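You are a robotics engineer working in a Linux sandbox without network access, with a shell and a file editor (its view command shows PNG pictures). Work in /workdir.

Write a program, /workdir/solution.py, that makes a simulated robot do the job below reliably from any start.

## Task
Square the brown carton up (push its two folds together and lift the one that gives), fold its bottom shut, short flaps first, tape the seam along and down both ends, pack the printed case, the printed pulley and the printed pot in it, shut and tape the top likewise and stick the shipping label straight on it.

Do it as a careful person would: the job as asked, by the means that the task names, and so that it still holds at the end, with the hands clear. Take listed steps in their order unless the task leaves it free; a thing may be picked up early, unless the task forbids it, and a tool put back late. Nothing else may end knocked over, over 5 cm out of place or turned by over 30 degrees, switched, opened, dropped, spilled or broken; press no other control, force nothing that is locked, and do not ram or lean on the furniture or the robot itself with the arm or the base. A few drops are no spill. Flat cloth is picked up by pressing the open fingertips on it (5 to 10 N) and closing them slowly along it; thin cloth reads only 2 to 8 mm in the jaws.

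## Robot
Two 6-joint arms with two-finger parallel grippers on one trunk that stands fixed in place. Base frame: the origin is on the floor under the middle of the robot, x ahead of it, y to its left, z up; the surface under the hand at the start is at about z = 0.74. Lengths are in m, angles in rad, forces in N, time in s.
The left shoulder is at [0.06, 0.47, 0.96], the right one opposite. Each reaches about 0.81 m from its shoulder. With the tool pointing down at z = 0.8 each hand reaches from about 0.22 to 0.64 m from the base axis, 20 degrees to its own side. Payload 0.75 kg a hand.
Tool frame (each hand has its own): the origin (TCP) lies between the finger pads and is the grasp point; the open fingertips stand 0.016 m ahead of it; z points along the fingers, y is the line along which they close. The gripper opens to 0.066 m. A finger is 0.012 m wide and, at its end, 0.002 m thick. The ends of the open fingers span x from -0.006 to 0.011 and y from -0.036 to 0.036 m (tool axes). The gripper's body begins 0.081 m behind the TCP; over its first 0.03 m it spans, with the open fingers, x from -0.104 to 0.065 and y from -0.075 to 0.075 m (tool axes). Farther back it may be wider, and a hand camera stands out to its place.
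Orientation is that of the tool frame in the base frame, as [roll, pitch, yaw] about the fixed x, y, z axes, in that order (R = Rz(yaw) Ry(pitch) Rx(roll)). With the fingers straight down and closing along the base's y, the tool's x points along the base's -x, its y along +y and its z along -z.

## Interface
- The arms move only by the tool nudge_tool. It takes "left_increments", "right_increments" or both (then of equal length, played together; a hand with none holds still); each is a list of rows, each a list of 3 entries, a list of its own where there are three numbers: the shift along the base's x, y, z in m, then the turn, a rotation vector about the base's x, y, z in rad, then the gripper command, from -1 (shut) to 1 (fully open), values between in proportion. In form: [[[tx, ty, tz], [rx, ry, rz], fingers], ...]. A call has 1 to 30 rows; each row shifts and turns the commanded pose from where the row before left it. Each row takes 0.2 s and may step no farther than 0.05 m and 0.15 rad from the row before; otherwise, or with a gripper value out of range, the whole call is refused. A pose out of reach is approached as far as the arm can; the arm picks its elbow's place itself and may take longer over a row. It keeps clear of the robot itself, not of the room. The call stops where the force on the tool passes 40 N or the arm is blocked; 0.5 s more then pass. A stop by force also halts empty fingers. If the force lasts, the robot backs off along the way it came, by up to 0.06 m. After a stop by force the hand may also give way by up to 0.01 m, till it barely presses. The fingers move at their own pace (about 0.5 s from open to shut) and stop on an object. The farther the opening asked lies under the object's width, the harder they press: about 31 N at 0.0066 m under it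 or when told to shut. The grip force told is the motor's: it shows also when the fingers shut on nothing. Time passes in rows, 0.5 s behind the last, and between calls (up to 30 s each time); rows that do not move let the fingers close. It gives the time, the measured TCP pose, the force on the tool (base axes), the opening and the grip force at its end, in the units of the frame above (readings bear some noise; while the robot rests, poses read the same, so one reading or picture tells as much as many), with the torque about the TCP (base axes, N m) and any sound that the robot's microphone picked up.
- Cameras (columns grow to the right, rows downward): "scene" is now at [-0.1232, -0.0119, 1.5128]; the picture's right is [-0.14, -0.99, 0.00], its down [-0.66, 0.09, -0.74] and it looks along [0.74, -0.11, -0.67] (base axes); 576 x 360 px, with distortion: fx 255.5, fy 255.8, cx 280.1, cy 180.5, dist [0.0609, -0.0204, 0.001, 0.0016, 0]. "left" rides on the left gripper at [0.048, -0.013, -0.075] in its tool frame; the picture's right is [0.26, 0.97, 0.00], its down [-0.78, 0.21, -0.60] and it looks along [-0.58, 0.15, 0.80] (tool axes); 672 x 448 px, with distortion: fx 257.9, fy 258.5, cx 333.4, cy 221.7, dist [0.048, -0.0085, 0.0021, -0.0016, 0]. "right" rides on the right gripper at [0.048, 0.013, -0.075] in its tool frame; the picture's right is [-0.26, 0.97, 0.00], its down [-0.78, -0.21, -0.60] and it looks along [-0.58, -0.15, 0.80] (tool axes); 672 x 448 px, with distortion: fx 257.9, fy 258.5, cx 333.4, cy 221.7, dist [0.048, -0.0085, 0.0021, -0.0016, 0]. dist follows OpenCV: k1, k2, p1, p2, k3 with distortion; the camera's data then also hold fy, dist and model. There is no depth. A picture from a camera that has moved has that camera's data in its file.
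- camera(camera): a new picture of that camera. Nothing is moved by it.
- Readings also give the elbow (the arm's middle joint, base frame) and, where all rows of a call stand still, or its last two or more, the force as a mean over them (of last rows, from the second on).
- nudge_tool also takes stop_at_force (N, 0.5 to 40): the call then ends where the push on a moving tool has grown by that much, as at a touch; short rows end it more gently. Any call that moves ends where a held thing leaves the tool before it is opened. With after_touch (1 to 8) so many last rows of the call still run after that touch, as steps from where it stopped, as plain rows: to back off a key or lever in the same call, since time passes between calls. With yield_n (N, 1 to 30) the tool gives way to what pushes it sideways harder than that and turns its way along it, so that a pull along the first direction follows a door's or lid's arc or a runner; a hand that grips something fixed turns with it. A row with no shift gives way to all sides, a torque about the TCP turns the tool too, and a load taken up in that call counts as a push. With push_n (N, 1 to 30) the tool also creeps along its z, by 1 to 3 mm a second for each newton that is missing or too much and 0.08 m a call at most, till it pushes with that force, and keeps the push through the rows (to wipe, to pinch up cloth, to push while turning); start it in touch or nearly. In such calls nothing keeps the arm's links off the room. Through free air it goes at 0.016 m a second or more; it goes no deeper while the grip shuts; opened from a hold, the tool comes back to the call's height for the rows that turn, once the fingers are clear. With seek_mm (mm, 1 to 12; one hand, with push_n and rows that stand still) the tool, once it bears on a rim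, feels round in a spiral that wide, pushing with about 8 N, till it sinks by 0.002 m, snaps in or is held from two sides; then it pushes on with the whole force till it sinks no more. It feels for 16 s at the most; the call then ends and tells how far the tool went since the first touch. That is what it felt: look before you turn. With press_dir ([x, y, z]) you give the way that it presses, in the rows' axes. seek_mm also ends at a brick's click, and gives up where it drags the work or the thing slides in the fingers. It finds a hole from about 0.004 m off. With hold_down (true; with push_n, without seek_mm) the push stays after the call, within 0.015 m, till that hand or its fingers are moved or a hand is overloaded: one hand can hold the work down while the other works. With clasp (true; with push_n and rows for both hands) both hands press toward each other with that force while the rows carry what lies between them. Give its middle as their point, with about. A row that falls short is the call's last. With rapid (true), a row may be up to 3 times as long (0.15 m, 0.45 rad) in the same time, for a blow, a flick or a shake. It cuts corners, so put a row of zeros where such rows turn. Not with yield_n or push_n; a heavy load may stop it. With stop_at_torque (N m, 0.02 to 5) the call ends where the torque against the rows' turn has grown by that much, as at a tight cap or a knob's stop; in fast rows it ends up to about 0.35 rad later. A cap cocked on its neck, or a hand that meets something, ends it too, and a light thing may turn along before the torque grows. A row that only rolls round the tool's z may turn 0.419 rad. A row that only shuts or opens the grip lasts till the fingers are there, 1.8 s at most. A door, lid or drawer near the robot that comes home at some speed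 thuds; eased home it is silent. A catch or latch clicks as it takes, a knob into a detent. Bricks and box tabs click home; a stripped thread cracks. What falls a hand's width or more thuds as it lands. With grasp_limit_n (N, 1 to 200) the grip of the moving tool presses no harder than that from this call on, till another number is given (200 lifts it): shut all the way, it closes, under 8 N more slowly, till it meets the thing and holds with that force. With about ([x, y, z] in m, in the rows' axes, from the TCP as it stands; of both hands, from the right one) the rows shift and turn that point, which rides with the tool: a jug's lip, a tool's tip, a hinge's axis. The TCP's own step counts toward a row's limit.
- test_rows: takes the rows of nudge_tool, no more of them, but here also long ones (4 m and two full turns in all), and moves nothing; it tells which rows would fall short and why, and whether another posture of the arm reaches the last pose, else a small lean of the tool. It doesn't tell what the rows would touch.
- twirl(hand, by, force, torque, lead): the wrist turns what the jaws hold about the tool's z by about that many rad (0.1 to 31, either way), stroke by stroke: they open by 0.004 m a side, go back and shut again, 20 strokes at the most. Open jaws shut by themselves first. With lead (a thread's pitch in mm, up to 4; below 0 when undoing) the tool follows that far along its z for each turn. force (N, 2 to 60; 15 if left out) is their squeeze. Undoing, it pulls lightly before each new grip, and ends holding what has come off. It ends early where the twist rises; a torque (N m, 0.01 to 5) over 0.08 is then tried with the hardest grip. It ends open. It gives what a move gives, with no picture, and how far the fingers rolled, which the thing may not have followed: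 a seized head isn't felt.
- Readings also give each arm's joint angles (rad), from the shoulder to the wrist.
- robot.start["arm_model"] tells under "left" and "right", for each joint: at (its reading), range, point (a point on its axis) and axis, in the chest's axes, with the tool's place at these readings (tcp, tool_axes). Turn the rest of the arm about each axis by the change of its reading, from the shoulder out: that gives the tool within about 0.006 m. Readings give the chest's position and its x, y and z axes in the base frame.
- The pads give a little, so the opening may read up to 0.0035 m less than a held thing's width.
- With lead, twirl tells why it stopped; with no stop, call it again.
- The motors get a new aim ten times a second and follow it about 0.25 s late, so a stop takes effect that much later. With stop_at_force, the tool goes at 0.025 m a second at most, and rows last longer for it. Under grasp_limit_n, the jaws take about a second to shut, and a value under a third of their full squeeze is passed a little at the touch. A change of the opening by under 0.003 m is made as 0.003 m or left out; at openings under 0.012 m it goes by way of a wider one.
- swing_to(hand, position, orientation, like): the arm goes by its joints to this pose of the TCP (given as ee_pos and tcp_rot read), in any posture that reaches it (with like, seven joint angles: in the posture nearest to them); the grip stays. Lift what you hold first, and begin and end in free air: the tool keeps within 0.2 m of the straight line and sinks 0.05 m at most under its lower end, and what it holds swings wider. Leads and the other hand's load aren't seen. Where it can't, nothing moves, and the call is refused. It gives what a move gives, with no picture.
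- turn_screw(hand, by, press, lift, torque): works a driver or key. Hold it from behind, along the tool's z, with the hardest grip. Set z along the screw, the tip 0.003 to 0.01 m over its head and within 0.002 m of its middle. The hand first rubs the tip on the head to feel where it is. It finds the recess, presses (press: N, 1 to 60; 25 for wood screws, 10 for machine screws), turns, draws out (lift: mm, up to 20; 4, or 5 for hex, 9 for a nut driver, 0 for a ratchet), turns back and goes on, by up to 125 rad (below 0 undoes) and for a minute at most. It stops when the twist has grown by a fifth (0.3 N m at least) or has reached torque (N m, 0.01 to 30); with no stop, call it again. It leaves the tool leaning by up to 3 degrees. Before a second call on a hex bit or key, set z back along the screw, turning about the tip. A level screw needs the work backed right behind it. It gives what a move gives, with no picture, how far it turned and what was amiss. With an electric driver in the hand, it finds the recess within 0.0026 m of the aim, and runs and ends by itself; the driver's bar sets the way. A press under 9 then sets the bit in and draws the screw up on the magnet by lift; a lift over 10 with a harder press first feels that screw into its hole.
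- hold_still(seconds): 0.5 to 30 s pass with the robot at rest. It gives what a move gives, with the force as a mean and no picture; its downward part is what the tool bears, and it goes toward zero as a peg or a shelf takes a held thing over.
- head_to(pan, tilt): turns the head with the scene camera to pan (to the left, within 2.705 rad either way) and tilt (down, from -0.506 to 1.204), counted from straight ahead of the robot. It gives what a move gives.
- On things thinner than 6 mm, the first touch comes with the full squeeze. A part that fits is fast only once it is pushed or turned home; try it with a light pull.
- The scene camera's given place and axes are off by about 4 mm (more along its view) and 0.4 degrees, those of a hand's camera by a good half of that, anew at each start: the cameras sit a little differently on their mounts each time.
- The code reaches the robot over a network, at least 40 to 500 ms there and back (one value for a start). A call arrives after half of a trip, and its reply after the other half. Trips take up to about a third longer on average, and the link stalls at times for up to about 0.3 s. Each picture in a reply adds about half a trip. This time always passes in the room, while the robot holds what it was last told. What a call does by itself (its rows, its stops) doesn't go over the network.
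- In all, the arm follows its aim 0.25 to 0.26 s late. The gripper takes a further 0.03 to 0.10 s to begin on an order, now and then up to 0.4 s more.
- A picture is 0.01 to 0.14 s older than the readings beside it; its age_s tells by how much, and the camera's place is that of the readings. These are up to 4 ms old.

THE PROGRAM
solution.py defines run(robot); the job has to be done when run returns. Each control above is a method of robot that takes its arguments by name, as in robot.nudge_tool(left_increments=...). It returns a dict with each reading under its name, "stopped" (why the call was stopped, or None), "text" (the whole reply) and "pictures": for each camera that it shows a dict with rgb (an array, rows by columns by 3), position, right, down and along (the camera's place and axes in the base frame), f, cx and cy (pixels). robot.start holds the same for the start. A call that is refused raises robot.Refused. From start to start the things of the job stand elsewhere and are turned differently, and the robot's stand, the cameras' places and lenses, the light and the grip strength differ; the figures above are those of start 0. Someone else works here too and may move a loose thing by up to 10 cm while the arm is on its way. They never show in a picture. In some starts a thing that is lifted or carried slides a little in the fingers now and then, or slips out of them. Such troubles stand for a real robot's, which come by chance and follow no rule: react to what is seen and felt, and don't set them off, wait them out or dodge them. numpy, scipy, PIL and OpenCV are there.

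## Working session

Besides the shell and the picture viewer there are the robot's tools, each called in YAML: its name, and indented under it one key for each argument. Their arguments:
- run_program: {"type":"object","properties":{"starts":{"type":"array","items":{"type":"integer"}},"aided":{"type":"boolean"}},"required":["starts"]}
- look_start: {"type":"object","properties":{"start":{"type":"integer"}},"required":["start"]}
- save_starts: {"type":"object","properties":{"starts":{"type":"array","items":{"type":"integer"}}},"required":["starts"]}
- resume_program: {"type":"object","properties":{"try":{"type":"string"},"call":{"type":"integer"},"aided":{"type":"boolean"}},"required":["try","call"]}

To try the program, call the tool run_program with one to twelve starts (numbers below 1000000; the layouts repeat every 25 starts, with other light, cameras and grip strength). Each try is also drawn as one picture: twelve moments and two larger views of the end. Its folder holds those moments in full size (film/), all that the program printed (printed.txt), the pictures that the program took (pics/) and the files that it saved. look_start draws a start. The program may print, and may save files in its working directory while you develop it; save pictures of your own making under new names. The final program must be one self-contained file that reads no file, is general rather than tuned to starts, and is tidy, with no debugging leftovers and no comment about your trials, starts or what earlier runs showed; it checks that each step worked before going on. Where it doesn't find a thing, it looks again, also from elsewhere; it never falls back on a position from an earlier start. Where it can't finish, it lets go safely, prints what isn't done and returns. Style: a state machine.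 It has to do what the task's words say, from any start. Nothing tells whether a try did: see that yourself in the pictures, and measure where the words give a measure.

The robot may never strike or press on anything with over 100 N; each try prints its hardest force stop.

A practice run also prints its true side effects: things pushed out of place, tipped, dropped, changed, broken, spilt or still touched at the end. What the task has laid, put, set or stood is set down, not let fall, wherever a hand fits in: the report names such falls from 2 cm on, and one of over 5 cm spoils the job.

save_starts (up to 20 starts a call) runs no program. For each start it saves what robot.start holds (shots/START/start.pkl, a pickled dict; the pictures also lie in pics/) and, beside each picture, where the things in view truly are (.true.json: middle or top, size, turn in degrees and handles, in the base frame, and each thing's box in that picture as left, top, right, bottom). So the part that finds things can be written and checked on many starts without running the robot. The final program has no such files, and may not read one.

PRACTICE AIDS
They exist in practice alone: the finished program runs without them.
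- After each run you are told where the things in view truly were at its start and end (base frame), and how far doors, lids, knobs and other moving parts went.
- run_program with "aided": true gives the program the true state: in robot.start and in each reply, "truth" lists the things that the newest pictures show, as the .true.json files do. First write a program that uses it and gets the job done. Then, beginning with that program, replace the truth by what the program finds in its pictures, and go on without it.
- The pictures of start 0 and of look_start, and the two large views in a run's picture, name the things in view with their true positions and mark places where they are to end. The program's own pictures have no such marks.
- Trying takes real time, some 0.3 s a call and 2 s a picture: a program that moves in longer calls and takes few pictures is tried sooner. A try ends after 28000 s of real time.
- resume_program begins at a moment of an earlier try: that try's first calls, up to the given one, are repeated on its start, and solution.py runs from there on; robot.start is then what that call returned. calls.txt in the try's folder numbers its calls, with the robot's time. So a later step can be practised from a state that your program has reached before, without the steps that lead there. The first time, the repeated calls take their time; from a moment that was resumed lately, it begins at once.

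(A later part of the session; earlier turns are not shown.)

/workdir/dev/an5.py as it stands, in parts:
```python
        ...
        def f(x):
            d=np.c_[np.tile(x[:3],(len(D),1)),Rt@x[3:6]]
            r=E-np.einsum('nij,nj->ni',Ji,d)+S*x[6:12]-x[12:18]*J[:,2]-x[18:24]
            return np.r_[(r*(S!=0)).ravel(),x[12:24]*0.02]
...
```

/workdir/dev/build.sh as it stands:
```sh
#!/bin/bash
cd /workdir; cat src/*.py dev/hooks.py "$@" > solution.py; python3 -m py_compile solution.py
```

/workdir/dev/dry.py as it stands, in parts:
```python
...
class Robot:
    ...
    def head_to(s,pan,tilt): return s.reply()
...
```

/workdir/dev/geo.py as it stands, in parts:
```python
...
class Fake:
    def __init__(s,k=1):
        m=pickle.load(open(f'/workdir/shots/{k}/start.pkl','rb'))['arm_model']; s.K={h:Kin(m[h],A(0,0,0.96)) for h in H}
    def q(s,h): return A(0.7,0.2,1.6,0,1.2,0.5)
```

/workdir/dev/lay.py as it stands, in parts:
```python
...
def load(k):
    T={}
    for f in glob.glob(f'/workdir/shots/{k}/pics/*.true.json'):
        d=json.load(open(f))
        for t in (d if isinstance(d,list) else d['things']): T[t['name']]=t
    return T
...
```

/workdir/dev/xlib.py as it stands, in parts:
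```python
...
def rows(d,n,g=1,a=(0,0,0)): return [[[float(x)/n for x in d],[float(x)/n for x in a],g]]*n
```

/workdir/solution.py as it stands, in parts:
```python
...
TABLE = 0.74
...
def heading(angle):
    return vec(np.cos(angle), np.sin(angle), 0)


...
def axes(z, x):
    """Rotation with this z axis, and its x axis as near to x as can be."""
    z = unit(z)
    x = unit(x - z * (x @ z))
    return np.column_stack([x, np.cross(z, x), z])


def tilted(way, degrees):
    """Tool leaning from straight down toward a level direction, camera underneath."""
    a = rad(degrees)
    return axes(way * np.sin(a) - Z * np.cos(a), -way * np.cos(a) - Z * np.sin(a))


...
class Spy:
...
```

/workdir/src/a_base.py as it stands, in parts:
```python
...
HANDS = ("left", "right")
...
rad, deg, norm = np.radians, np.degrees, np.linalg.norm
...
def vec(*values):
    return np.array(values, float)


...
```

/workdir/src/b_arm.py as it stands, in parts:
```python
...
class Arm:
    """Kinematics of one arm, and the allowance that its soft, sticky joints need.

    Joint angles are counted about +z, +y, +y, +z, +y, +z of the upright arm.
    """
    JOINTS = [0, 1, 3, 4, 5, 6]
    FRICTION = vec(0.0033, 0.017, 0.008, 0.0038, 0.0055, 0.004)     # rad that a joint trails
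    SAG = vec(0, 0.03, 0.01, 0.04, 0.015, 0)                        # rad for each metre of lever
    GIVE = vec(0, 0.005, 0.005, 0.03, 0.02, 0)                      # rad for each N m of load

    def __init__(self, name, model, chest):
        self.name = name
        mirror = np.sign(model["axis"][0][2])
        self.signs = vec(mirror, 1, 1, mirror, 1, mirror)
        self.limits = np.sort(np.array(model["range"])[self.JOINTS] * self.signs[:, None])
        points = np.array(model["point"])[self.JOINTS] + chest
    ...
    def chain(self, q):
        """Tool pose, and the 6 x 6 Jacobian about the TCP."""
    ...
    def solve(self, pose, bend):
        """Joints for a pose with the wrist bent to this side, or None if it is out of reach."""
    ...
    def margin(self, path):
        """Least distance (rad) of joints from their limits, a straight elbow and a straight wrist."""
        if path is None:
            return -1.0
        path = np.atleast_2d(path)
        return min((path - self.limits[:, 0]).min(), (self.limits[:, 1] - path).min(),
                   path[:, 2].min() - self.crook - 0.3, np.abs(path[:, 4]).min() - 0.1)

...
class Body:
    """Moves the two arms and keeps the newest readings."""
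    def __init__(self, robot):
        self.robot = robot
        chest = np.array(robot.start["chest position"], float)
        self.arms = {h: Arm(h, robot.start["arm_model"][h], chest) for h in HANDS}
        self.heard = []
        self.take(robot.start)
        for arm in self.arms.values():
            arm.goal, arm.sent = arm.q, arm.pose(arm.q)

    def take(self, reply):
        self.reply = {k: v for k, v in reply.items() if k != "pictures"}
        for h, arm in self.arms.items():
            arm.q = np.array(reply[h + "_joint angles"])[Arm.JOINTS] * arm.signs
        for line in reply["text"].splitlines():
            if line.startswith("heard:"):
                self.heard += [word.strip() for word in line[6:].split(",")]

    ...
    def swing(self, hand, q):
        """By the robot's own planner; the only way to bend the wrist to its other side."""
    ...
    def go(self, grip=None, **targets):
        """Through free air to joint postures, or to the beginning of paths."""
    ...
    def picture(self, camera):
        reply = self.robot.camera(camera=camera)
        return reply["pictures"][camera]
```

run_program:
  starts: [1,2,3]
  aided: true

```text
start 1: the program ran to its end; ended at 176 s after 117 calls; force stops 0; side effects: none; picture: runs/058_start1/film.png
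truly, at the start (base frame, m): brown carton middle [0.452, -0.015, 0.742], turned -88.0 degrees; printed case middle [0.542, 0.395, 0.763], turned -153.0 degrees; brown carton inside top [0.407, -0.016, 0.818], turned -88.0 degrees; printed pulley middle [0.576, 0.306, 0.764], turned -159.0 degrees; printed pot middle [0.609, 0.218, 0.769], turned -159.0 degrees; shipping label middle [0.654, -0.294, 0.815], turned -97.0 degrees; brown carton back bottom flap middle [0.368, -0.168, 0.751], turned to 0.0 degrees (shut 90.0, open 0.0); brown carton back wall middle [0.457, -0.165, 0.751], turned to 178.0 degrees (shut 90.0, open 0.0); brown carton front bottom flap middle [0.363, -0.018, 0.742], turned to 0.0 degrees (shut 90.0, open 0.0); brown carton left bottom flap middle [0.366, 0.017, 0.748], turned to 0.0 degrees (shut 90.0, open 0.0); brown carton left wall middle [0.451, 0.02, 0.748], turned to 2.0 degrees (shut 90.0, open 0.0); parts board middle [0.576, 0.306, 0.744], turned -159.0 degrees; brown carton back top flap middle [0.546, -0.162, 0.751], turned to 0.0 degrees (shut 90.0, open 0.0); brown carton left top flap middle [0.535, 0.023, 0.748], turned to 0.0 degrees (shut 90.0, open 0.0); brown carton front top flap middle [0.541, -0.012, 0.742], turned to 0.0 degrees (shut 90.0, open 0.0)
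truly, at the end (base frame, m): brown carton middle [0.452, -0.015, 0.742], turned -88.0 degrees; printed case middle [0.542, 0.395, 0.763], turned -153.0 degrees; brown carton inside top [0.407, -0.016, 0.818], turned -88.0 degrees; printed pulley middle [0.576, 0.306, 0.764], turned -159.0 degrees; printed pot middle [0.609, 0.218, 0.769], turned -159.0 degrees; shipping label middle [0.654, -0.294, 0.815], turned -97.0 degrees; red tape gun middle [0.487, -0.476, 0.769], turned -1.0 degrees; brown carton right wall middle [0.458, -0.2, 0.744], turned to 2.0 degrees (shut 90.0, open 0.0); brown carton right bottom flap middle [0.373, -0.203, 0.744], turned to -0.0 degrees (shut 90.0, open 0.0); brown carton back wall middle [0.457, -0.165, 0.751], turned to 178.0 degrees (shut 90.0, open 0.0); brown carton right top flap middle [0.543, -0.197, 0.744], turned to -0.0 degrees (shut 90.0, open 0.0); brown carton back bottom flap middle [0.368, -0.168, 0.751], turned to 0.0 degrees (shut 90.0, open 0.0); label feeder middle [0.68, -0.297, 0.777], turned -97.0 degrees; brown carton back top flap middle [0.546, -0.162, 0.751], turned to 0.0 degrees (shut 90.0, open 0.0); parts board middle [0.576, 0.306, 0.744], turned -159.0 degrees; brown carton left bottom flap middle [0.366, 0.017, 0.748], turned to 0.0 degrees (shut 90.0, open 0.0)
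truly, parts that move: brown carton back bottom flap turns from 90 (shut) to 0 (open) degrees: 0 at the start, 0 to 0 on the way, 0 at the end; brown carton back wall turns from 90 (shut) to 0 (open) degrees: 178 at the start, 178 to 178 on the way, 178 at the end; brown carton front bottom flap turns from 90 (shut) to 0 (open) degrees: 0 at the start, 0 to 0 on the way, 0 at the end; brown carton left bottom flap turns from 90 (shut) to 0 (open) degrees: 0 at the start, 0 to 0 on the way, 0 at the end; brown carton left wall turns from 90 (shut) to 0 (open) degrees: 2 at the start, 2 to 2 on the way, 2 at the end; brown carton back top flap turns from 90 (shut) to 0 (open) degrees: 0 at the start, 0 to 0 on the way, 0 at the end; brown carton left top flap turns from 90 (shut) to 0 (open) degrees: 0 at the start, 0 to 0 on the way, 0 at the end; brown carton front top flap turns from 90 (shut) to 0 (open) degrees: 0 at the start, 0 to 0 on the way, 0 at the end
0.30581623567103183 0.19580908886812293 0.30000496662555437 0.1998121367685156 [0 0 0]
0.30582447580270616 0.19593375779529693 0.3000082832189805 0.19971627374853557 [0 0 0]
[1 2 2] [-1 -1 -3]

start 2: the program ran to its end; ended at 168 s after 117 calls; force stops 0; side effects: none; picture: runs/058_start2/film.png
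truly, at the start (base frame, m): brown carton middle [0.49, 0.021, 0.742], turned -107.0 degrees; printed case middle [0.532, 0.338, 0.763], turned -109.0 degrees; brown carton inside top [0.448, 0.034, 0.818], turned -107.0 degrees; printed pulley middle [0.618, 0.297, 0.764], turned -115.0 degrees; printed pot middle [0.704, 0.256, 0.769], turned -115.0 degrees; shipping label middle [0.664, -0.221, 0.815], turned -66.0 degrees; brown carton back bottom flap middle [0.361, -0.096, 0.751], turned to 0.0 degrees (shut 90.0, open 0.0); brown carton back wall middle [0.446, -0.122, 0.751], turned to 178.0 degrees (shut 90.0, open 0.0); brown carton front bottom flap middle [0.405, 0.047, 0.742], turned to 0.0 degrees (shut 90.0, open 0.0); brown carton left bottom flap middle [0.42, 0.08, 0.748], turned to 0.0 degrees (shut 90.0, open 0.0); brown carton back top flap middle [0.53, -0.149, 0.751], turned to 0.0 degrees (shut 90.0, open 0.0); parts board middle [0.618, 0.297, 0.744], turned -115.0 degrees; brown carton left wall middle [0.501, 0.054, 0.748], turned to 2.0 degrees (shut 90.0, open 0.0); brown carton front top flap middle [0.575, -0.005, 0.742], turned to 0.0 degrees (shut 90.0, open 0.0); brown carton left top flap middle [0.582, 0.029, 0.748], turned to 0.0 degrees (shut 90.0, open 0.0); red tape gun middle [0.465, -0.415, 0.769], turned 0.0 degrees
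truly, at the end (base frame, m): brown carton middle [0.49, 0.021, 0.742], turned -107.0 degrees; printed case middle [0.532, 0.338, 0.763], turned -109.0 degrees; brown carton inside top [0.448, 0.034, 0.818], turned -107.0 degrees; printed pulley middle [0.618, 0.297, 0.764], turned -115.0 degrees; printed pot middle [0.704, 0.256, 0.769], turned -115.0 degrees; shipping label middle [0.664, -0.221, 0.815], turned -66.0 degrees; red tape gun middle [0.465, -0.415, 0.769], turned 0.0 degrees; brown carton right top flap middle [0.516, -0.181, 0.744], turned to -0.0 degrees (shut 90.0, open 0.0); brown carton right wall middle [0.435, -0.156, 0.744], turned to 2.0 degrees (shut 90.0, open 0.0); brown carton back top flap middle [0.53, -0.149, 0.751], turned to 0.0 degrees (shut 90.0, open 0.0); brown carton back wall middle [0.446, -0.122, 0.751], turned to 178.0 degrees (shut 90.0, open 0.0); brown carton left bottom flap middle [0.42, 0.08, 0.748], turned to 0.0 degrees (shut 90.0, open 0.0); brown carton front bottom flap middle [0.405, 0.047, 0.742], turned to 0.0 degrees (shut 90.0, open 0.0); label feeder middle [0.687, -0.21, 0.777], turned -66.0 degrees; parts board middle [0.618, 0.297, 0.744], turned -115.0 degrees; brown carton back bottom flap middle [0.361, -0.096, 0.751], turned to 0.0 degrees (shut 90.0, open 0.0)
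truly, parts that move: brown carton back bottom flap turns from 90 (shut) to 0 (open) degrees: 0 at the start, 0 to 0 on the way, 0 at the end; brown carton back wall turns from 90 (shut) to 0 (open) degrees: 178 at the start, 178 to 178 on the way, 178 at the end; brown carton front bottom flap turns from 90 (shut) to 0 (open) degrees: 0 at the start, 0 to 0 on the way, 0 at the end; brown carton left bottom flap turns from 90 (shut) to 0 (open) degrees: 0 at the start, 0 to 0 on the way, 0 at the end; brown carton back top flap turns from 90 (shut) to 0 (open) degrees: 0 at the start, 0 to 0 on the way, 0 at the end; brown carton left wall turns from 90 (shut) to 0 (open) degrees: 2 at the start, 2 to 2 on the way, 2 at the end; brown carton front top flap turns from 90 (shut) to 0 (open) degrees: 0 at the start, 0 to 0 on the way, 0 at the end; brown carton left top flap turns from 90 (shut) to 0 (open) degrees: 0 at the start, 0 to 0 on the way, 0 at the end
0.3058964040324764 0.19605287771514893 0.2998995998663553 0.19981413863888609 [ 0 -1  0]
0.30581945654258175 0.19597077425708154 0.2999960333071089 0.19972047967096412 [0 0 1]
[1 2 2] [-1 -1 -3]

start 3: the program ran to its end; ended at 179 s after 117 calls; force stops 0; side effects: none; picture: runs/058_start3/film.png
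truly, at the start (base frame, m): brown carton middle [0.469, 0.002, 0.742], turned -108.0 degrees; printed case middle [0.505, 0.244, 0.763], turned 46.0 degrees; brown carton inside top [0.426, 0.015, 0.818], turned -108.0 degrees; printed pulley middle [0.444, 0.317, 0.764], turned 40.0 degrees; printed pot middle [0.383, 0.389, 0.769], turned 40.0 degrees; shipping label middle [0.625, -0.279, 0.815], turned -83.0 degrees; parts board middle [0.444, 0.317, 0.744], turned 40.0 degrees; brown carton back bottom flap middle [0.338, -0.114, 0.751], turned to 0.0 degrees (shut 90.0, open 0.0); brown carton back wall middle [0.423, -0.141, 0.751], turned to 178.0 degrees (shut 90.0, open 0.0); brown carton left bottom flap middle [0.398, 0.061, 0.748], turned to 0.0 degrees (shut 90.0, open 0.0); brown carton front bottom flap middle [0.384, 0.029, 0.742], turned to 0.0 degrees (shut 90.0, open 0.0); brown carton left wall middle [0.479, 0.035, 0.748], turned to 2.0 degrees (shut 90.0, open 0.0); brown carton back top flap middle [0.507, -0.168, 0.751], turned to 0.0 degrees (shut 90.0, open 0.0); brown carton front top flap middle [0.553, -0.026, 0.742], turned to 0.0 degrees (shut 90.0, open 0.0); brown carton left top flap middle [0.56, 0.009, 0.748], turned to 0.0 degrees (shut 90.0, open 0.0); label feeder middle [0.651, -0.276, 0.777], turned -83.0 degrees
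truly, at the end (base frame, m): brown carton middle [0.469, 0.002, 0.742], turned -108.0 degrees; printed case middle [0.505, 0.244, 0.763], turned 46.0 degrees; brown carton inside top [0.426, 0.015, 0.818], turned -108.0 degrees; printed pulley middle [0.444, 0.317, 0.764], turned 40.0 degrees; printed pot middle [0.383, 0.389, 0.769], turned 40.0 degrees; shipping label middle [0.625, -0.279, 0.815], turned -83.0 degrees; red tape gun middle [0.44, -0.474, 0.769], turned 10.0 degrees; parts board middle [0.444, 0.317, 0.744], turned 40.0 degrees; brown carton right top flap middle [0.493, -0.201, 0.744], turned to -0.0 degrees (shut 90.0, open 0.0); brown carton right wall middle [0.412, -0.175, 0.744], turned to 2.0 degrees (shut 90.0, open 0.0); label feeder middle [0.651, -0.276, 0.777], turned -83.0 degrees; brown carton back top flap middle [0.507, -0.168, 0.751], turned to 0.0 degrees (shut 90.0, open 0.0); brown carton back wall middle [0.423, -0.141, 0.751], turned to 178.0 degrees (shut 90.0, open 0.0); brown carton left bottom flap middle [0.398, 0.061, 0.748], turned to 0.0 degrees (shut 90.0, open 0.0); brown carton back bottom flap middle [0.338, -0.114, 0.751], turned to 0.0 degrees (shut 90.0, open 0.0); brown carton front bottom flap middle [0.384, 0.029, 0.742], turned to 0.0 degrees (shut 90.0, open 0.0)
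truly, parts that move: brown carton back bottom flap turns from 90 (shut) to 0 (open) degrees: 0 at the start, 0 to 0 on the way, 0 at the end; brown carton back wall turns from 90 (shut) to 0 (open) degrees: 178 at the start, 178 to 178 on the way, 178 at the end; brown carton left bottom flap turns from 90 (shut) to 0 (open) degrees: 0 at the start, 0 to 0 on the way, 0 at the end; brown carton front bottom flap turns from 90 (shut) to 0 (open) degrees: 0 at the start, 0 to 0 on the way, 0 at the end; brown carton left wall turns from 90 (shut) to 0 (open) degrees: 2 at the start, 2 to 2 on the way, 2 at the end; brown carton back top flap turns from 90 (shut) to 0 (open) degrees: 0 at the start, 0 to 0 on the way, 0 at the end; brown carton front top flap turns from 90 (shut) to 0 (open) degrees: 0 at the start, 0 to 0 on the way, 0 at the end; brown carton left top flap turns from 90 (shut) to 0 (open) degrees: 0 at the start, 0 to 0 on the way, 0 at the end
0.3057892411449429 0.1958252970790605 0.3000260988647488 0.19971745041432898 [0 1 1]
0.305823821832113 0.19601081173668933 0.29999343326146327 0.19981724149832514 [0 0 0]
[1 2 2] [-1 -1 -3]
```

```bash
cd /workdir; cat > dev/an6.py <<'EOF'
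import glob,pickle,sys,time
exec(open('/workdir/src/a_base.py').read()); exec(open('/workdir/src/b_arm.py').read())
np.set_printoptions(precision=2,suppress=True,linewidth=200)
L=sum((pickle.load(open(f'/workdir/runs/058_start{k}/sysid.pkl','rb')) for k in (1,2,3)),[])
for j in range(6):
    e=np.array([l['goal'][j]-l['q'][j] for l in L]); M=np.array([[l['way'][j],l['J'][2,j],1] for l in L])
    c=np.linalg.lstsq(M,e,rcond=1e-6)[0]; print(j,c*1e3,(e-M@c).std()*1e3,e.std()*1e3)
class Cam:
    def __init__(s,p):
        s.p=np.array(p['position'],float); s.R=Rotation.from_matrix(np.column_stack([p['right'],p['down'],p['along']])).as_matrix()
        s.K=np.array([[p['f'],0,p['cx']],[0,p['fy'],p['cy']],[0,0,1.]]); s.img=cv2.undistort(p['rgb'],s.K,np.array(p['dist']))
    def ray(s,uv): return np.c_[(uv-s.K[:2,2])/[s.K[0,0],s.K[1,1]],np.ones(len(uv))]
    def proj(s,P):
        c=(P-s.p)@s.R; return c[...,:2]/np.maximum(c[...,2:],1e-3)*[s.K[0,0],s.K[1,1]]+s.K[:2,2]
res=0.001; xs=np.arange(0.85,0.2,-res); ys=np.arange(0.65,-0.65,-res); G=np.stack(np.broadcast_arrays(xs[:,None],ys[None,:],0.74),-1)
sift=cv2.SIFT_create(3000,contrastThreshold=0.01)
for k in (1,2,3):
    D=[]
    for f in sorted(glob.glob(f'/workdir/runs/058_start{k}/*_[lrs].pkl')):
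        d=pickle.load(open(f,'rb')); c=Cam(d['pic']); uv=c.proj(G).astype(np.float32); o=cv2.remap(c.img,uv[...,0],uv[...,1],cv2.INTER_CUBIC)
        g=cv2.cvtColor(o,cv2.COLOR_RGB2GRAY); m=(g>70)&(norm(G-c.p,axis=2)<(0.55 if f[-5]!='s' else 2)); m=cv2.erode(m.astype(np.uint8),np.ones((13,13)))
        kp,de=sift.detectAndCompute(g,m); pt=np.array([p.pt for p in kp]); P=np.c_[0.85-pt[:,1]*res,0.65-pt[:,0]*res,np.full(len(pt),0.74)]
        D.append(dict(f=f,h=f[-5],p=c.p,R=c.R,P=P,ray=c.ray(c.proj(P)),de=de,r=d['r'],ang=np.array([p.angle for p in kp])))
    M=[]; bf=cv2.BFMatcher()
    for i,j in itertools.combinations(range(len(D)),2):
        a,b=D[i],D[j]; near=((np.abs(a['P'][:,None,0]-b['P'][None,:,0])<0.07)&(np.abs(a['P'][:,None,1]-b['P'][None,:,1])<0.07)).astype(np.uint8)
        if near.sum()<2000: continue
        m=[x[0] for x in bf.knnMatch(a['de'],b['de'],2,mask=near) if len(x)==2 and x[0].distance<0.7*x[1].distance]
        if len(m)<25: continue
        ia=np.array([x.queryIdx for x in m]); ib=np.array([x.trainIdx for x in m])
        Hm,ok=cv2.findHomography(a['P'][ia,:2],b['P'][ib,:2],cv2.RANSAC,0.001)
        if ok is None or ok.sum()<20: continue
        ok=np.flatnonzero(ok); ok=ok[np.linspace(0,len(ok)-1,min(len(ok),40)).astype(int)]; M.append((i,j,ia[ok],ib[ok]))
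    print(k,len(D),len(M),sum(m[0]==0 for m in M)); pickle.dump((D,M),open(f'/tmp/ba{k}.pkl','wb'))
EOF
time OMP_NUM_THREADS=1 python3 dev/an6.py
```

```text
0 [-0.59  0.    2.26] 4.298299187894375 4.338219390299704
1 [-0.6  29.01  8.69] 4.803677353778104 5.1808855552754105
2 [  0.88 -10.23  -7.03] 5.520866210155638 5.589544468572047
3 [-1.83 11.78 -0.43] 3.7871445012447946 4.1501626290952665
4 [-0.6  -1.96 -2.61] 4.570917288370093 4.6089412180453975
5 [0.18 0.   2.7 ] 6.903013518876701 6.905254264198655
1 45 146 0
2 45 258 0
3 45 204 0
real	1m58.117s
user	2m6.766s
sys	0m5.556s
```

```bash
cd /workdir; cat > dev/an7.py <<'EOF'
import glob,pickle,sys,time
exec(open('/workdir/src/a_base.py').read()); exec(open('/workdir/src/b_arm.py').read())
from scipy.sparse import lil_matrix
np.set_printoptions(precision=1,suppress=True,linewidth=200)
for k in (1,2,3):
    D,M=pickle.load(open(f'/tmp/ba{k}.pkl','rb')); n=len(D)
    I=np.concatenate([[m[0]]*len(m[2]) for m in M]); J=np.concatenate([[m[1]]*len(m[2]) for m in M])
    ra=np.vstack([D[m[0]]['ray'][m[2]] for m in M]); rb=np.vstack([D[m[1]]['ray'][m[3]] for m in M])
    P0=np.array([d['p'] for d in D]); R0=np.array([d['R'] for d in D])
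    def hit(p,R,r): d=np.einsum('nij,nj->ni',R,r); return (p+d*((0.74-p[:,2])/d[:,2])[:,None])[:,:2]
    def f(x):
        x=x.reshape(n,6); p=P0+x[:,:3]; R=Rotation.from_rotvec(x[:,3:]).as_matrix()@R0
        e=(hit(p[I],R[I],ra)-hit(p[J],R[J],rb))/0.001
        return np.r_[e.ravel(),(x/[.01,.01,.01,.1,.1,.1]).ravel()]
    x=np.zeros(n*6); N=len(I)
    for it in range(8):
        r=f(x); Jm=np.array([(f(x+1e-6*e)-r)/1e-6 for e in np.eye(n*6)]).T
        w=np.r_[np.repeat(1/(1+(norm(r[:2*N].reshape(-1,2),axis=1)/(20 if it<2 else 1.5))**2),2),np.ones(n*6)]
        x-=np.linalg.solve((Jm.T*w)@Jm,(Jm.T*w)@r)
    r=f(x)[:2*N].reshape(-1,2); x=x.reshape(n,6); print(k,'res mm',np.median(norm(r,axis=1)).round(2))
    out=[]
    model=pickle.load(open(f'/workdir/shots/{k}/start.pkl','rb'))['arm_model']
    for h in HANDS:
        arm=Arm(h,model[h],vec(0,0,0.96)); rows=[]
        for i,d in enumerate(D):
            if d['h']!=h[0] or (I==i).sum()+(J==i).sum()<100: continue
            q=np.array(d['r'][h+'_joint angles'])[Arm.JOINTS]*arm.signs; (p,R),Jq=arm.chain(q)
            dp=x[i,:3]+np.cross(x[i,3:],p-d['p']); rows.append((q,dp,x[i,3:],Jq,R,p))
            if k==1: print(h[0],q,'dTCP',dp*1e3,'rot tool',deg(R.T@x[i,3:]),'dq',deg(np.linalg.solve(Jq,np.r_[dp,x[i,3:]])))
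        dp=np.array([r[1] for r in rows]); print(' ',h,len(rows),'TCP err mean',dp.mean(0)*1e3,'sd',dp.std(0)*1e3,'rot rms',deg(np.sqrt(np.mean([r[2]@r[2] for r in rows]))).round(1)); out.append(rows)
    pickle.dump(out,open(f'/tmp/err{k}.pkl','wb'))
EOF
time OMP_NUM_THREADS=1 python3 dev/an7.py
```

```text
1 res mm 0.59
l [-0.2 -0.1  2.  -0.2  1.2  0. ] dTCP [ -1.6 -11.   -9.4] rot tool [ 1.5  2.1 -2.8] dq [-1.   1.9 -0.1 -1.7  0.2 -2.9]
l [-0.8  0.   2.  -0.1  1.  -0.4] dTCP [ 0.9 -1.5 -8.2] rot tool [ 0.4  2.3 -3.2] dq [ 0.8  2.1 -0.9 -1.9  0.9 -1.2]
l [-0.9  0.3  1.6  0.1  1.1 -1.4] dTCP [-1.8  5.1 -9.5] rot tool [-1.5  1.7 -2.9] dq [ 0.9  0.7  0.7 -1.6  0.4 -1.4]
l [-0.2 -0.1  1.8 -0.1  1.4  0.1] dTCP [ -1.6 -11.2 -10.8] rot tool [ 1.8  2.  -2.6] dq [-0.9  1.7  0.2 -1.7  0.1 -3. ]
l [-0.4 -0.2  2.1  0.   1.2  0.3] dTCP [ -1.2  -9.2 -10.7] rot tool [ 2.1  1.4 -2.8] dq [-0.7  2.3 -0.4 -1.6 -0.  -2.9]
l [-0.5 -0.3  2.  -0.1  1.3  1.1] dTCP [ -1.9  -9.  -11.2] rot tool [ 2.5 -0.8 -2.7] dq [-0.6  2.2  0.1 -1.8 -0.3 -2.6]
l [-0.8  0.2  1.4 -0.1  1.4  1. ] dTCP [ -4.7  -2.6 -11.3] rot tool [ 2.4 -0.3 -2.4] dq [-0.   1.1  0.6 -1.5  0.3 -1.9]
l [-0.7  0.1  1.7 -0.   1.2 -0.1] dTCP [ -1.4  -3.1 -10.8] rot tool [ 1.3  2.2 -2.8] dq [ 0.3  1.8 -0.4 -1.7  0.6 -1.9]
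l [-1.   0.1  1.9  0.1  0.8 -1.2] dTCP [  2.4   6.2 -10.7] rot tool [-1.3  1.7 -3.3] dq [ 1.4  1.   0.4 -2.1  0.3 -0.6]
l [-0.7  0.2  1.8 -0.   1.  -0.6] dTCP [-1.6 -0.4 -9.1] rot tool [ 0.1  2.3 -3.1] dq [ 0.5  1.5 -0.5 -1.8  1.  -1.6]
l [-0.6 -0.   2.  -0.1  1.   1. ] dTCP [ -4.8 -10.4  -9.8] rot tool [ 2.1  0.5 -3.1] dq [-1.5  2.1 -0.7 -0.5  0.5 -4.2]
l [-0.5  0.   1.6 -0.1  1.5  1.5] dTCP [ -6.7 -13.6 -10. ] rot tool [ 2.4 -0.5 -2.6] dq [-1.9  1.7 -0.2 -0.7  0.7 -4.3]
l [-0.8  0.3  1.6 -0.2  1.1  0.1] dTCP [-2.2 -2.3 -8.5] rot tool [ 1.2  1.9 -3.1] dq [ 0.1  1.7 -0.9 -1.3  1.2 -2.2]
l [-0.5 -0.1  1.9 -0.4  1.1 -0.3] dTCP [ -1.3  -6.  -10.7] rot tool [ 0.6  2.4 -3.1] dq [-0.1  1.9 -0.1 -1.8  0.3 -1.7]
l [-0.8  0.2  1.5 -0.1  1.2 -0.7] dTCP [ -1.3   1.9 -11.5] rot tool [-0.1  2.5 -2.7] dq [ 0.8  1.1  0.6 -1.9  0.4 -1.1]
l [-0.9  0.1  1.9  0.4  0.7 -1.7] dTCP [  0.4   6.8 -10.6] rot tool [-1.8  0.9 -3.4] dq [ 1.1  0.7  0.5 -1.9  0.1 -1.3]
l [-0.6 -0.4  2.3 -0.1  0.8 -0.7] dTCP [  1.6  -5.1 -10. ] rot tool [-0.4  2.5 -3.4] dq [ 0.4  2.8 -0.7 -2.1  0.1 -1.5]
l [-0.5 -0.1  2.1  0.1  1.  -0.9] dTCP [-1.2 -4.  -8.9] rot tool [-0.6  2.4 -3. ] dq [ 0.2  2.  -0.6 -1.7  0.5 -2. ]
  left 18 TCP err mean [ -1.5  -3.8 -10.1] sd [2.1 6.  0.9] rot rms 3.8
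r [ 0.9  0.2  1.6 -0.1  1.4  1.8] dTCP [ 4.9  4.4 -5.8] rot tool [ 0.8 -2.3  1.6] dq [ 0.9  2.3 -1.9 -2.1  1.   3. ]
r [ 0.7 -0.2  1.9  0.3  1.1 -0. ] dTCP [ -0.    3.7 -14.7] rot tool [2.1 1.  0.6] dq [ 1.8  1.6  0.6 -2.5 -1.7  2.7]
r [ 0.9 -0.   1.7 -0.1  1.4  1.5] dTCP [ 5.   4.7 -7. ] rot tool [ 0.9 -2.2  1.5] dq [ 1.1  2.  -0.9 -2.3 -0.1  3.2]
r [ 0.8  0.   1.7 -0.1  1.2  1.5] dTCP [ 1.8  3.7 -9.4] rot tool [ 1.  -2.1  1.1] dq [ 1.4  1.5 -0.  -2.6 -0.5  3.5]
r [ 0.8 -0.1  2.2 -0.3  0.7  1.7] dTCP [ 0.6  8.  -6.5] rot tool [ 0.3 -1.3 -0.1] dq [ 1.9  1.9 -0.6 -3.6 -0.3  4.6]
r [ 0.7 -0.1  2.1 -0.1  1.   1.3] dTCP [ 2.3  5.7 -7.9] rot tool [ 0.9 -2.1  0.3] dq [ 1.9  1.9 -0.4 -2.9 -0.8  3.9]
r [ 0.7 -0.2  2.3 -0.2  0.8  1.6] dTCP [ 1.6  8.1 -7.1] rot tool [ 0.5 -1.6 -0. ] dq [ 2.4  2.2 -0.5 -3.8 -0.7  5.2]
r [ 0.2  0.   1.7  0.2  1.4 -0.4] dTCP [ 12.   -4.  -16.2] rot tool [-2.3  3.6  1.9] dq [-1.5  5.2 -3.2  0.8  2.7 -0.3]
  right 8 TCP err mean [ 3.5  4.3 -9.3] sd [3.6 3.5 3.7] rot rms 2.8
2 res mm 0.58
  left 18 TCP err mean [  5.5 -18.5 -21.9] sd [ 5.5 10.1  2.9] rot rms 5.1
  right 22 TCP err mean [ -8.9  18.3 -20.1] sd [9.1 8.2 6. ] rot rms 4.8
3 res mm 0.65
  left 18 TCP err mean [  1.5  -8.9 -15.7] sd [2.3 5.5 3.2] rot rms 3.0
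  right 21 TCP err mean [  1.2  10.6 -15.8] sd [6.  4.1 4.6] rot rms 2.6
real	0m5.698s
user	0m5.348s
sys	0m0.275s
```

```bash
cd /workdir; sed -i 's|e=(hit(p\[I\],R\[I\],ra)-hit(p\[J\],R\[J\],rb))/0.001|e=(hit(p[I],R[I],ra)-hit(p[J],R[J],rb))/0.001*((P0[I,2]+P0[J,2]-1.48)/(p[I,2]+p[J,2]-1.48))[:,None]|; s|if k==1: print(h\[0\]|if k==2: print(h[0]|' dev/an7.py; OMP_NUM_THREADS=1 python3 dev/an7.py
cat > dev/an8.py <<'EOF'
import pickle
exec(open('/workdir/src/a_base.py').read()); exec(open('/workdir/src/b_arm.py').read())
np.set_printoptions(precision=1,suppress=True,linewidth=200)
def sk(v): return np.array([[0,-v[2],v[1]],[v[2],0,-v[0]],[-v[1],v[0],0]])
for k in (1,2,3):
  for hi,rows in enumerate(pickle.load(open(f'/tmp/err{k}.pkl','rb'))):
    Ms=[];ys=[]
    for q,dp,w,J,R,p in rows:
        cam=R@vec(0.048,0.013*(2*hi-1),-0.075)
        mount=np.block([[R,sk(cam)@R],[np.zeros((3,3)),R]])
        g=np.zeros((6,4)); g[:3,:2]=np.eye(3)[:,:2]; g[:3,2]=np.cross(Z,p-vec(0.5,0,0)); g[5,2]=1; g[:3,3]=p-vec(0.5,0,0.74)
        Ms.append(np.c_[J,J[:,1:5]*J[2,1:5],mount,g]); ys.append(np.r_[dp,w])
    W=np.tile(1/vec(.001,.001,.001,.003,.003,.003),len(rows)); M=np.vstack(Ms); y=np.concatenate(ys)
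    s=np.r_[[0.03]*6,[0.05]*4,[0.002]*3,[0.004]*3,0.01,0.01,0.02,0.02]
    x=np.linalg.solve((M.T*W**2)@M+np.diag(1/s**2),(M.T*W**2)@y); r=(y-M@x).reshape(-1,6)
    print(k,hi,'off',deg(x[:6]),'flex deg/m',deg(x[6:10]),'mount',x[10:13]*1e3,deg(x[13:16]),'gauge',x[16:]*1e3,'res',r[:,:3].std(0)*1e3,deg(r[:,3:].std(0)))
EOF
OMP_NUM_THREADS=1 python3 dev/an8.py
```

```text
1 res mm 0.6
  left 18 TCP err mean [-1.9  0.7 -0.6] sd [1.3 3.5 1. ] rot rms 3.9
  right 8 TCP err mean [ 2.9 -1.8  0.4] sd [3.8 4.7 3.2] rot rms 2.7
2 res mm 0.58
l [-0.2 -0.1  2.  -0.2  1.2 -0. ] dTCP [ 7.4 -6.7  2.5] rot tool [ 2.7 -0.5 -4.8] dq [ 0.7  1.1 -1.4 -2.9 -0.1 -3. ]
l [-0.8  0.   2.  -0.1  1.  -0.4] dTCP [ 2.5 -1.8  1.6] rot tool [ 2.4  0.4 -5.3] dq [ 1.4  0.  -0.1 -3.1 -0.4 -2.1]
l [-0.9  0.3  1.6  0.1  1.1 -1.4] dTCP [-1.4  0.4  0.2] rot tool [ 0.9  2.3 -4.8] dq [ 1.1 -0.5  0.6 -2.9 -0.7 -2.5]
l [-0.2 -0.1  1.8 -0.1  1.3  0.1] dTCP [ 8.  -7.3  1.8] rot tool [ 3.  -0.5 -4.3] dq [ 0.8  1.4 -1.8 -3.1  0.1 -2.8]
l [-0.4 -0.2  2.1  0.   1.1  0.3] dTCP [ 4.5 -6.3  1. ] rot tool [ 2.6 -1.4 -4.8] dq [ 1.2  0.8 -1.  -3.3 -0.4 -2.3]
l [-0.5 -0.3  2.  -0.1  1.2  1.1] dTCP [ 2.2 -7.9  0.1] rot tool [ 0.7 -3.  -4.6] dq [ 1.   0.7 -0.5 -3.4 -0.8 -2.5]
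l [ 0.1 -0.3  2.4 -0.6  1.1  0.7] dTCP [12.9 -2.5  5.5] rot tool [ 2.1 -2.1 -5. ] dq [ 1.1  1.7 -1.5 -3.1  0.2 -2.7]
l [-0.7  0.1  1.7 -0.   1.2 -0.1] dTCP [ 0.8 -4.4  0.6] rot tool [ 2.8 -0.2 -4.6] dq [ 1.   0.3 -0.4 -3.1 -0.4 -2.6]
l [-1.   0.1  1.9  0.1  0.8 -1.2] dTCP [ 0.6  1.6 -0.2] rot tool [ 1.   1.6 -5.6] dq [ 1.2 -0.3  0.5 -3.2 -0.6 -2.3]
l [-0.7  0.2  1.8 -0.   1.  -0.6] dTCP [ 0.6 -1.9  0.8] rot tool [ 2.3  0.6 -5.2] dq [ 1.  -0.1  0.1 -3.  -0.6 -2.6]
l [-0.6 -0.   2.  -0.1  1.   1. ] dTCP [ 1.5 -6.5  1.9] rot tool [ 0.9 -2.3 -5.2] dq [ 0.7  0.5 -0.8 -3.1 -0.1 -2.8]
l [-0.5  0.   1.6 -0.1  1.5  1.5] dTCP [ 2.1 -8.1  1.1] rot tool [ 0.1 -3.2 -3.8] dq [ 0.8  0.9 -1.1 -3.3  0.1 -2.8]
l [-0.8  0.3  1.6 -0.2  1.1  0.1] dTCP [ 1.6 -8.3 -2.4] rot tool [ 1.3 -0.2 -5.3] dq [-0.1  1.3 -1.4 -1.4 -0.  -4.7]
l [-0.5 -0.1  1.9 -0.4  1.1 -0.3] dTCP [ 4.7 -3.7  3.5] rot tool [ 2.6  0.3 -5.1] dq [ 1.2  0.7 -0.7 -3.2  0.  -2.5]
l [-0.8  0.2  1.5 -0.1  1.2 -0.7] dTCP [-0.2 -0.9  1.5] rot tool [ 2.5  1.3 -4.5] dq [ 1.2 -0.3  0.5 -3.1 -0.6 -2.3]
l [-0.9  0.1  1.9  0.4  0.7 -1.8] dTCP [-0.3  2.3 -1.4] rot tool [-0.   1.8 -5.9] dq [ 1.1 -0.3  0.4 -3.4 -0.7 -2.3]
l [-0.6 -0.4  2.3 -0.1  0.8 -0.7] dTCP [ 4.3 -2.   1.9] rot tool [ 1.9  0.9 -5.6] dq [ 1.9  0.6 -0.5 -3.8 -0.3 -1.3]
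l [-0.5 -0.1  2.1  0.1  1.  -0.9] dTCP [ 3.2 -4.1  0.5] rot tool [ 1.8  1.5 -5.1] dq [ 1.2  0.6 -0.8 -2.9 -0.3 -2.4]
  left 18 TCP err mean [ 3.1 -3.8  1.1] sd [3.4 3.3 1.7] rot rms 5.6
r [ 0.9  0.2  1.6 -0.1  1.3  1.8] dTCP [-10.8   5.7   6.5] rot tool [ 0.6  0.2 -2.3] dq [ 1.6 -0.4 -0.8  0.2  1.8 -0.9]
r [0.7 0.1 1.7 0.1 1.2 0.5] dTCP [-10.6   4.    6. ] rot tool [ 0.   1.3 -2.3] dq [ 1.2 -0.6 -0.5  0.4  2.  -1.1]
r [ 0.6  0.5  1.3  0.1  1.3 -0.2] dTCP [-7.9  8.7  4. ] rot tool [-0.5  1.3 -2.3] dq [ 1.2  0.4 -1.5  0.1  2.3 -1. ]
r [ 0.7 -0.2  2.   0.3  1.1 -0. ] dTCP [-12.    4.5   5. ] rot tool [-0.2  1.5 -2.2] dq [ 1.8 -0.5 -0.6 -0.5  2.   0.1]
r [ 0.9 -0.   1.7 -0.1  1.4  1.5] dTCP [-10.1   3.5   7.2] rot tool [ 0.5  0.3 -2.3] dq [ 1.4 -0.6 -0.7  0.3  2.  -1. ]
r [ 0.5  0.4  1.4  0.1  1.2 -1.7] dTCP [ 6.6  3.6 -6.4] rot tool [-3.  -4.4 -3.9] dq [-1.7  4.  -5.3  4.4  4.8 -7. ]
r [ 0.6  0.4  1.1  0.1  1.5 -1.3] dTCP [-2.4 16.8 -4.1] rot tool [-1.  -2.1 -4.3] dq [ 0.9  1.9 -2.1  2.2  0.5 -3.5]
r [ 0.8  0.   1.7 -0.1  1.2  1.5] dTCP [-9.3  4.9  7.1] rot tool [ 0.5  0.8 -2.3] dq [ 1.2 -0.4 -1.   0.6  2.  -1.4]
r [ 0.5  0.2  1.6  0.2  1.1 -1.7] dTCP [-1.6  0.4  3.8] rot tool [-1.2 -2.4 -2.6] dq [-1.   0.6 -1.5  2.7  2.7 -4.6]
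r [0.8 0.2 1.7 0.  0.9 0.3] dTCP [-11.7   6.5   4.8] rot tool [-0.5  1.1 -2.3] dq [ 1.4 -0.4 -0.5  0.5  1.8 -1.2]
r [ 0.8 -0.1  2.2 -0.3  0.7  1.7] dTCP [-9.4  2.8  4.3] rot tool [ 0.   1.  -2.3] dq [ 1.1 -1.2  0.3  1.2  1.1 -2.4]
r [ 0.7 -0.1  2.1 -0.1  1.   1.3] dTCP [-9.3  1.3  4.6] rot tool [ 0.3  0.4 -2.4] dq [ 1.1 -1.2  0.4  0.4  1.3 -1.6]
r [ 0.7 -0.2  2.3 -0.2  0.8  1.6] dTCP [-8.3  1.7  4.2] rot tool [ 0.1  0.8 -2.3] dq [ 0.9 -1.3  0.2  0.9  1.3 -2.2]
r [ 0.7  0.   1.8  0.   1.2 -0.9] dTCP [-8.2  1.6  4.8] rot tool [-0.8  0.3 -2.5] dq [ 0.9 -0.8 -0.1  0.2  1.6 -1.7]
r [ 0.5  0.1  1.6  0.1  1.2 -1.5] dTCP [ 1.6 -0.5 -8.1] rot tool [-2.2 -2.9 -3.3] dq [-1.8  1.7 -0.7  3.6  1.1 -6.3]
r [ 0.4  0.2  1.8  0.5  1.  -0.4] dTCP [-8.9  6.8  2.3] rot tool [-0.7  1.4 -2.2] dq [ 1.2 -0.2 -0.3 -0.2  1.5 -0.8]
r [ 0.2  0.   1.7  0.2  1.4 -0.4] dTCP [-4.8  1.4  4.2] rot tool [-0.7  1.  -2.5] dq [ 0.2 -0.2 -0.6  0.2  1.9 -2.1]
r [ 0.2  0.4  1.4  0.1  1.3 -1.5] dTCP [0.3 4.8 2.3] rot tool [-1.2 -0.3 -2.5] dq [ 0.4  0.9 -1.9  0.3  2.1 -2.1]
r [ 0.4  0.2  1.3  0.1  1.5 -1.8] dTCP [-4.8  7.6  6.2] rot tool [-1.   0.4 -2.4] dq [ 1.5  0.3 -1.7 -0.7  2.2 -0.8]
r [ 0.8  0.2  1.6  0.2  1.3 -0. ] dTCP [-12.    4.2   6.3] rot tool [-0.6  1.2 -2.3] dq [ 1.3 -0.4 -0.6  0.3  2.1 -0.9]
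r [ 0.5  0.4  1.   0.1  1.6 -1.4] dTCP [ 2.7 17.7  1.5] rot tool [-1.5 -1.3 -4.2] dq [ 1.   3.8 -6.4  1.5  3.7 -3. ]
r [ 0.1 -0.   2.   0.3  1.  -0.5] dTCP [-2.7  1.1  4. ] rot tool [-0.9  1.3 -2.3] dq [-0.   0.1 -1.   0.   2.5 -2. ]
  right 22 TCP err mean [-6.1  5.   3.2] sd [5.2 4.5 4.1] rot rms 3.3
3 res mm 0.67
  left 18 TCP err mean [ 1.4 -3.5  1.3] sd [1.9 1.4 1.9] rot rms 2.6
  right 21 TCP err mean [1.5 5.8 7. ] sd [1.9 3.8 2.3] rot rms 2.7
1 0 off [ 0.2 -0.   0.1 -1.4  1.8 -2.4] flex deg/m [-0.1  0.  -0.5 -0.1] mount [-2.9  1.1 -0.8] [ 0.1  0.2 -0. ] gauge [ 2.7 -1.1 -1.9  0.8] res [0.4 1.2 0.5] [0.2 0.1 0.1]
1 1 off [ 0.2  2.7 -1.5 -2.2  1.1  2.1] flex deg/m [ 0.4 -0.9 -2.7  6.6] mount [ 3.3 -2.9 -3.1] [-1.1 -0.2  0.1] gauge [ 4.9  6.6 -0.4 30.8] res [3.1 1.4 2.7] [0.4 0.8 0.2]
2 0 off [ 0.1 -0.2 -0.  -2.8 -0.3 -3.9] flex deg/m [-0.8  0.2  1.2  0.8] mount [-2.1  0.8 -1.4] [-0.  -0.2 -0.1] gauge [ 1.2  3.3 -7.5 -5.5] res [0.4 1.2 1.1] [0.3 0.2 0.1]
2 1 off [ 1.7 -2.1  2.   0.7 -0.1 -0.4] flex deg/m [-4.5  1.4 -7.1  3.2] mount [ 2.8  1.3 -0.1] [ 0.1 -0.6 -0. ] gauge [ 8.9  8.3 15.5 40. ] res [2.9 3.1 3.7] [0.7 0.7 0.7]
3 0 off [-0.8 -0.1  0.2  2.7  0.6 -0.8] flex deg/m [ 0.6  0.1 -2.9 -0.1] mount [-0.3 -0.4 -2.5] [ 0.2  0.  -0. ] gauge [ 2.6 -6.6  0.8 -3.8] res [0.6 0.6 1. ] [0.2 0.2 0.1]
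3 1 off [ 0.2  0.4 -0.4 -0.8 -1.6 -1.6] flex deg/m [-0.1  0.4 -1.3  0.3] mount [-0.4  1.4 -2.3] [ 0.1 -0.3 -0. ] gauge [-1.3  4.7 -9.  16.2] res [1.4 1.5 1.7] [0.3 0.2 0.1]
```

```bash
cd /workdir; cat > /tmp/x.py <<'EOF'
VIEWS = [  # hand's place, the point it aims at (y toward its own side), roll
    ((0.36, 0.32, 1.04), (0.40, 0.32), 0.0),
    ((0.52, 0.36, 1.00), (0.55, 0.28), -1.1),
    ((0.50, 0.26, 0.99), (0.50, 0.05), -0.4),
    ((0.44, 0.14, 1.02), (0.48, 0.08), -1.2),
    ((0.33, 0.14, 1.00), (0.50, 0.12), 0.1),
    ((0.36, 0.20, 1.02), (0.40, 0.22), 1.0)]
def view(h,k):
    s=1 if h=='left' else -1; p,t,r=VIEWS[k]; p=vec(p[0],s*p[1],p[2])
    return p,axes(vec(t[0],s*t[1],TABLE)-p,-heading(s*r))
def run(robot):
    robot=Spy(robot); b=Body(robot)
    for h in HANDS: b.swing(h,b.arms[h].solve((vec(0.25,0.36*(1 if h=='left' else -1),1.1),tilted(X,0)),1))
    b.take(robot.head_to(pan=0,tilt=0.85)); b.picture('scene')
    for k in range(len(VIEWS)):
        b.go(**{h:view(h,k) for h in HANDS})
        for h in HANDS: b.picture(h)
EOF
sed -i 's/SAG = vec(0, 0.03, 0.01, 0.04, 0.015, 0)  /SAG = vec(0, 0.045, 0.015, 0.05, 0.02, 0) /' src/b_arm.py
dev/build.sh /tmp/x.py; cat > /tmp/t.py <<'EOF'
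exec(open('/workdir/solution.py').read())
m=pickle.load(open('/workdir/shots/1/start.pkl','rb'))['arm_model']; a=Arm('left',m['left'],vec(0,0,0.96))
for k in range(6): q=a.solve(view('left',k),1); print(q,a.margin(q))
EOF
python3 /tmp/t.py
```

```text
[-0.502 -0.152  1.815  0.065  1.363 -0.511] 0.8359630319903906
[-0.117  0.294  1.411 -0.292  1.299  1.036] 0.9003124787543824
[-0.183  0.347  1.489 -0.729  1.251  0.349] 0.8745351713014131
[-0.686  0.338  1.266 -0.076  1.297  0.532] 0.7697250359158234
[-1.101  0.034  1.844  0.577  0.997 -1.497] 0.8967352936632551
[-0.807  0.12   1.562  0.153  1.414 -1.834] 0.7850406561422438
```

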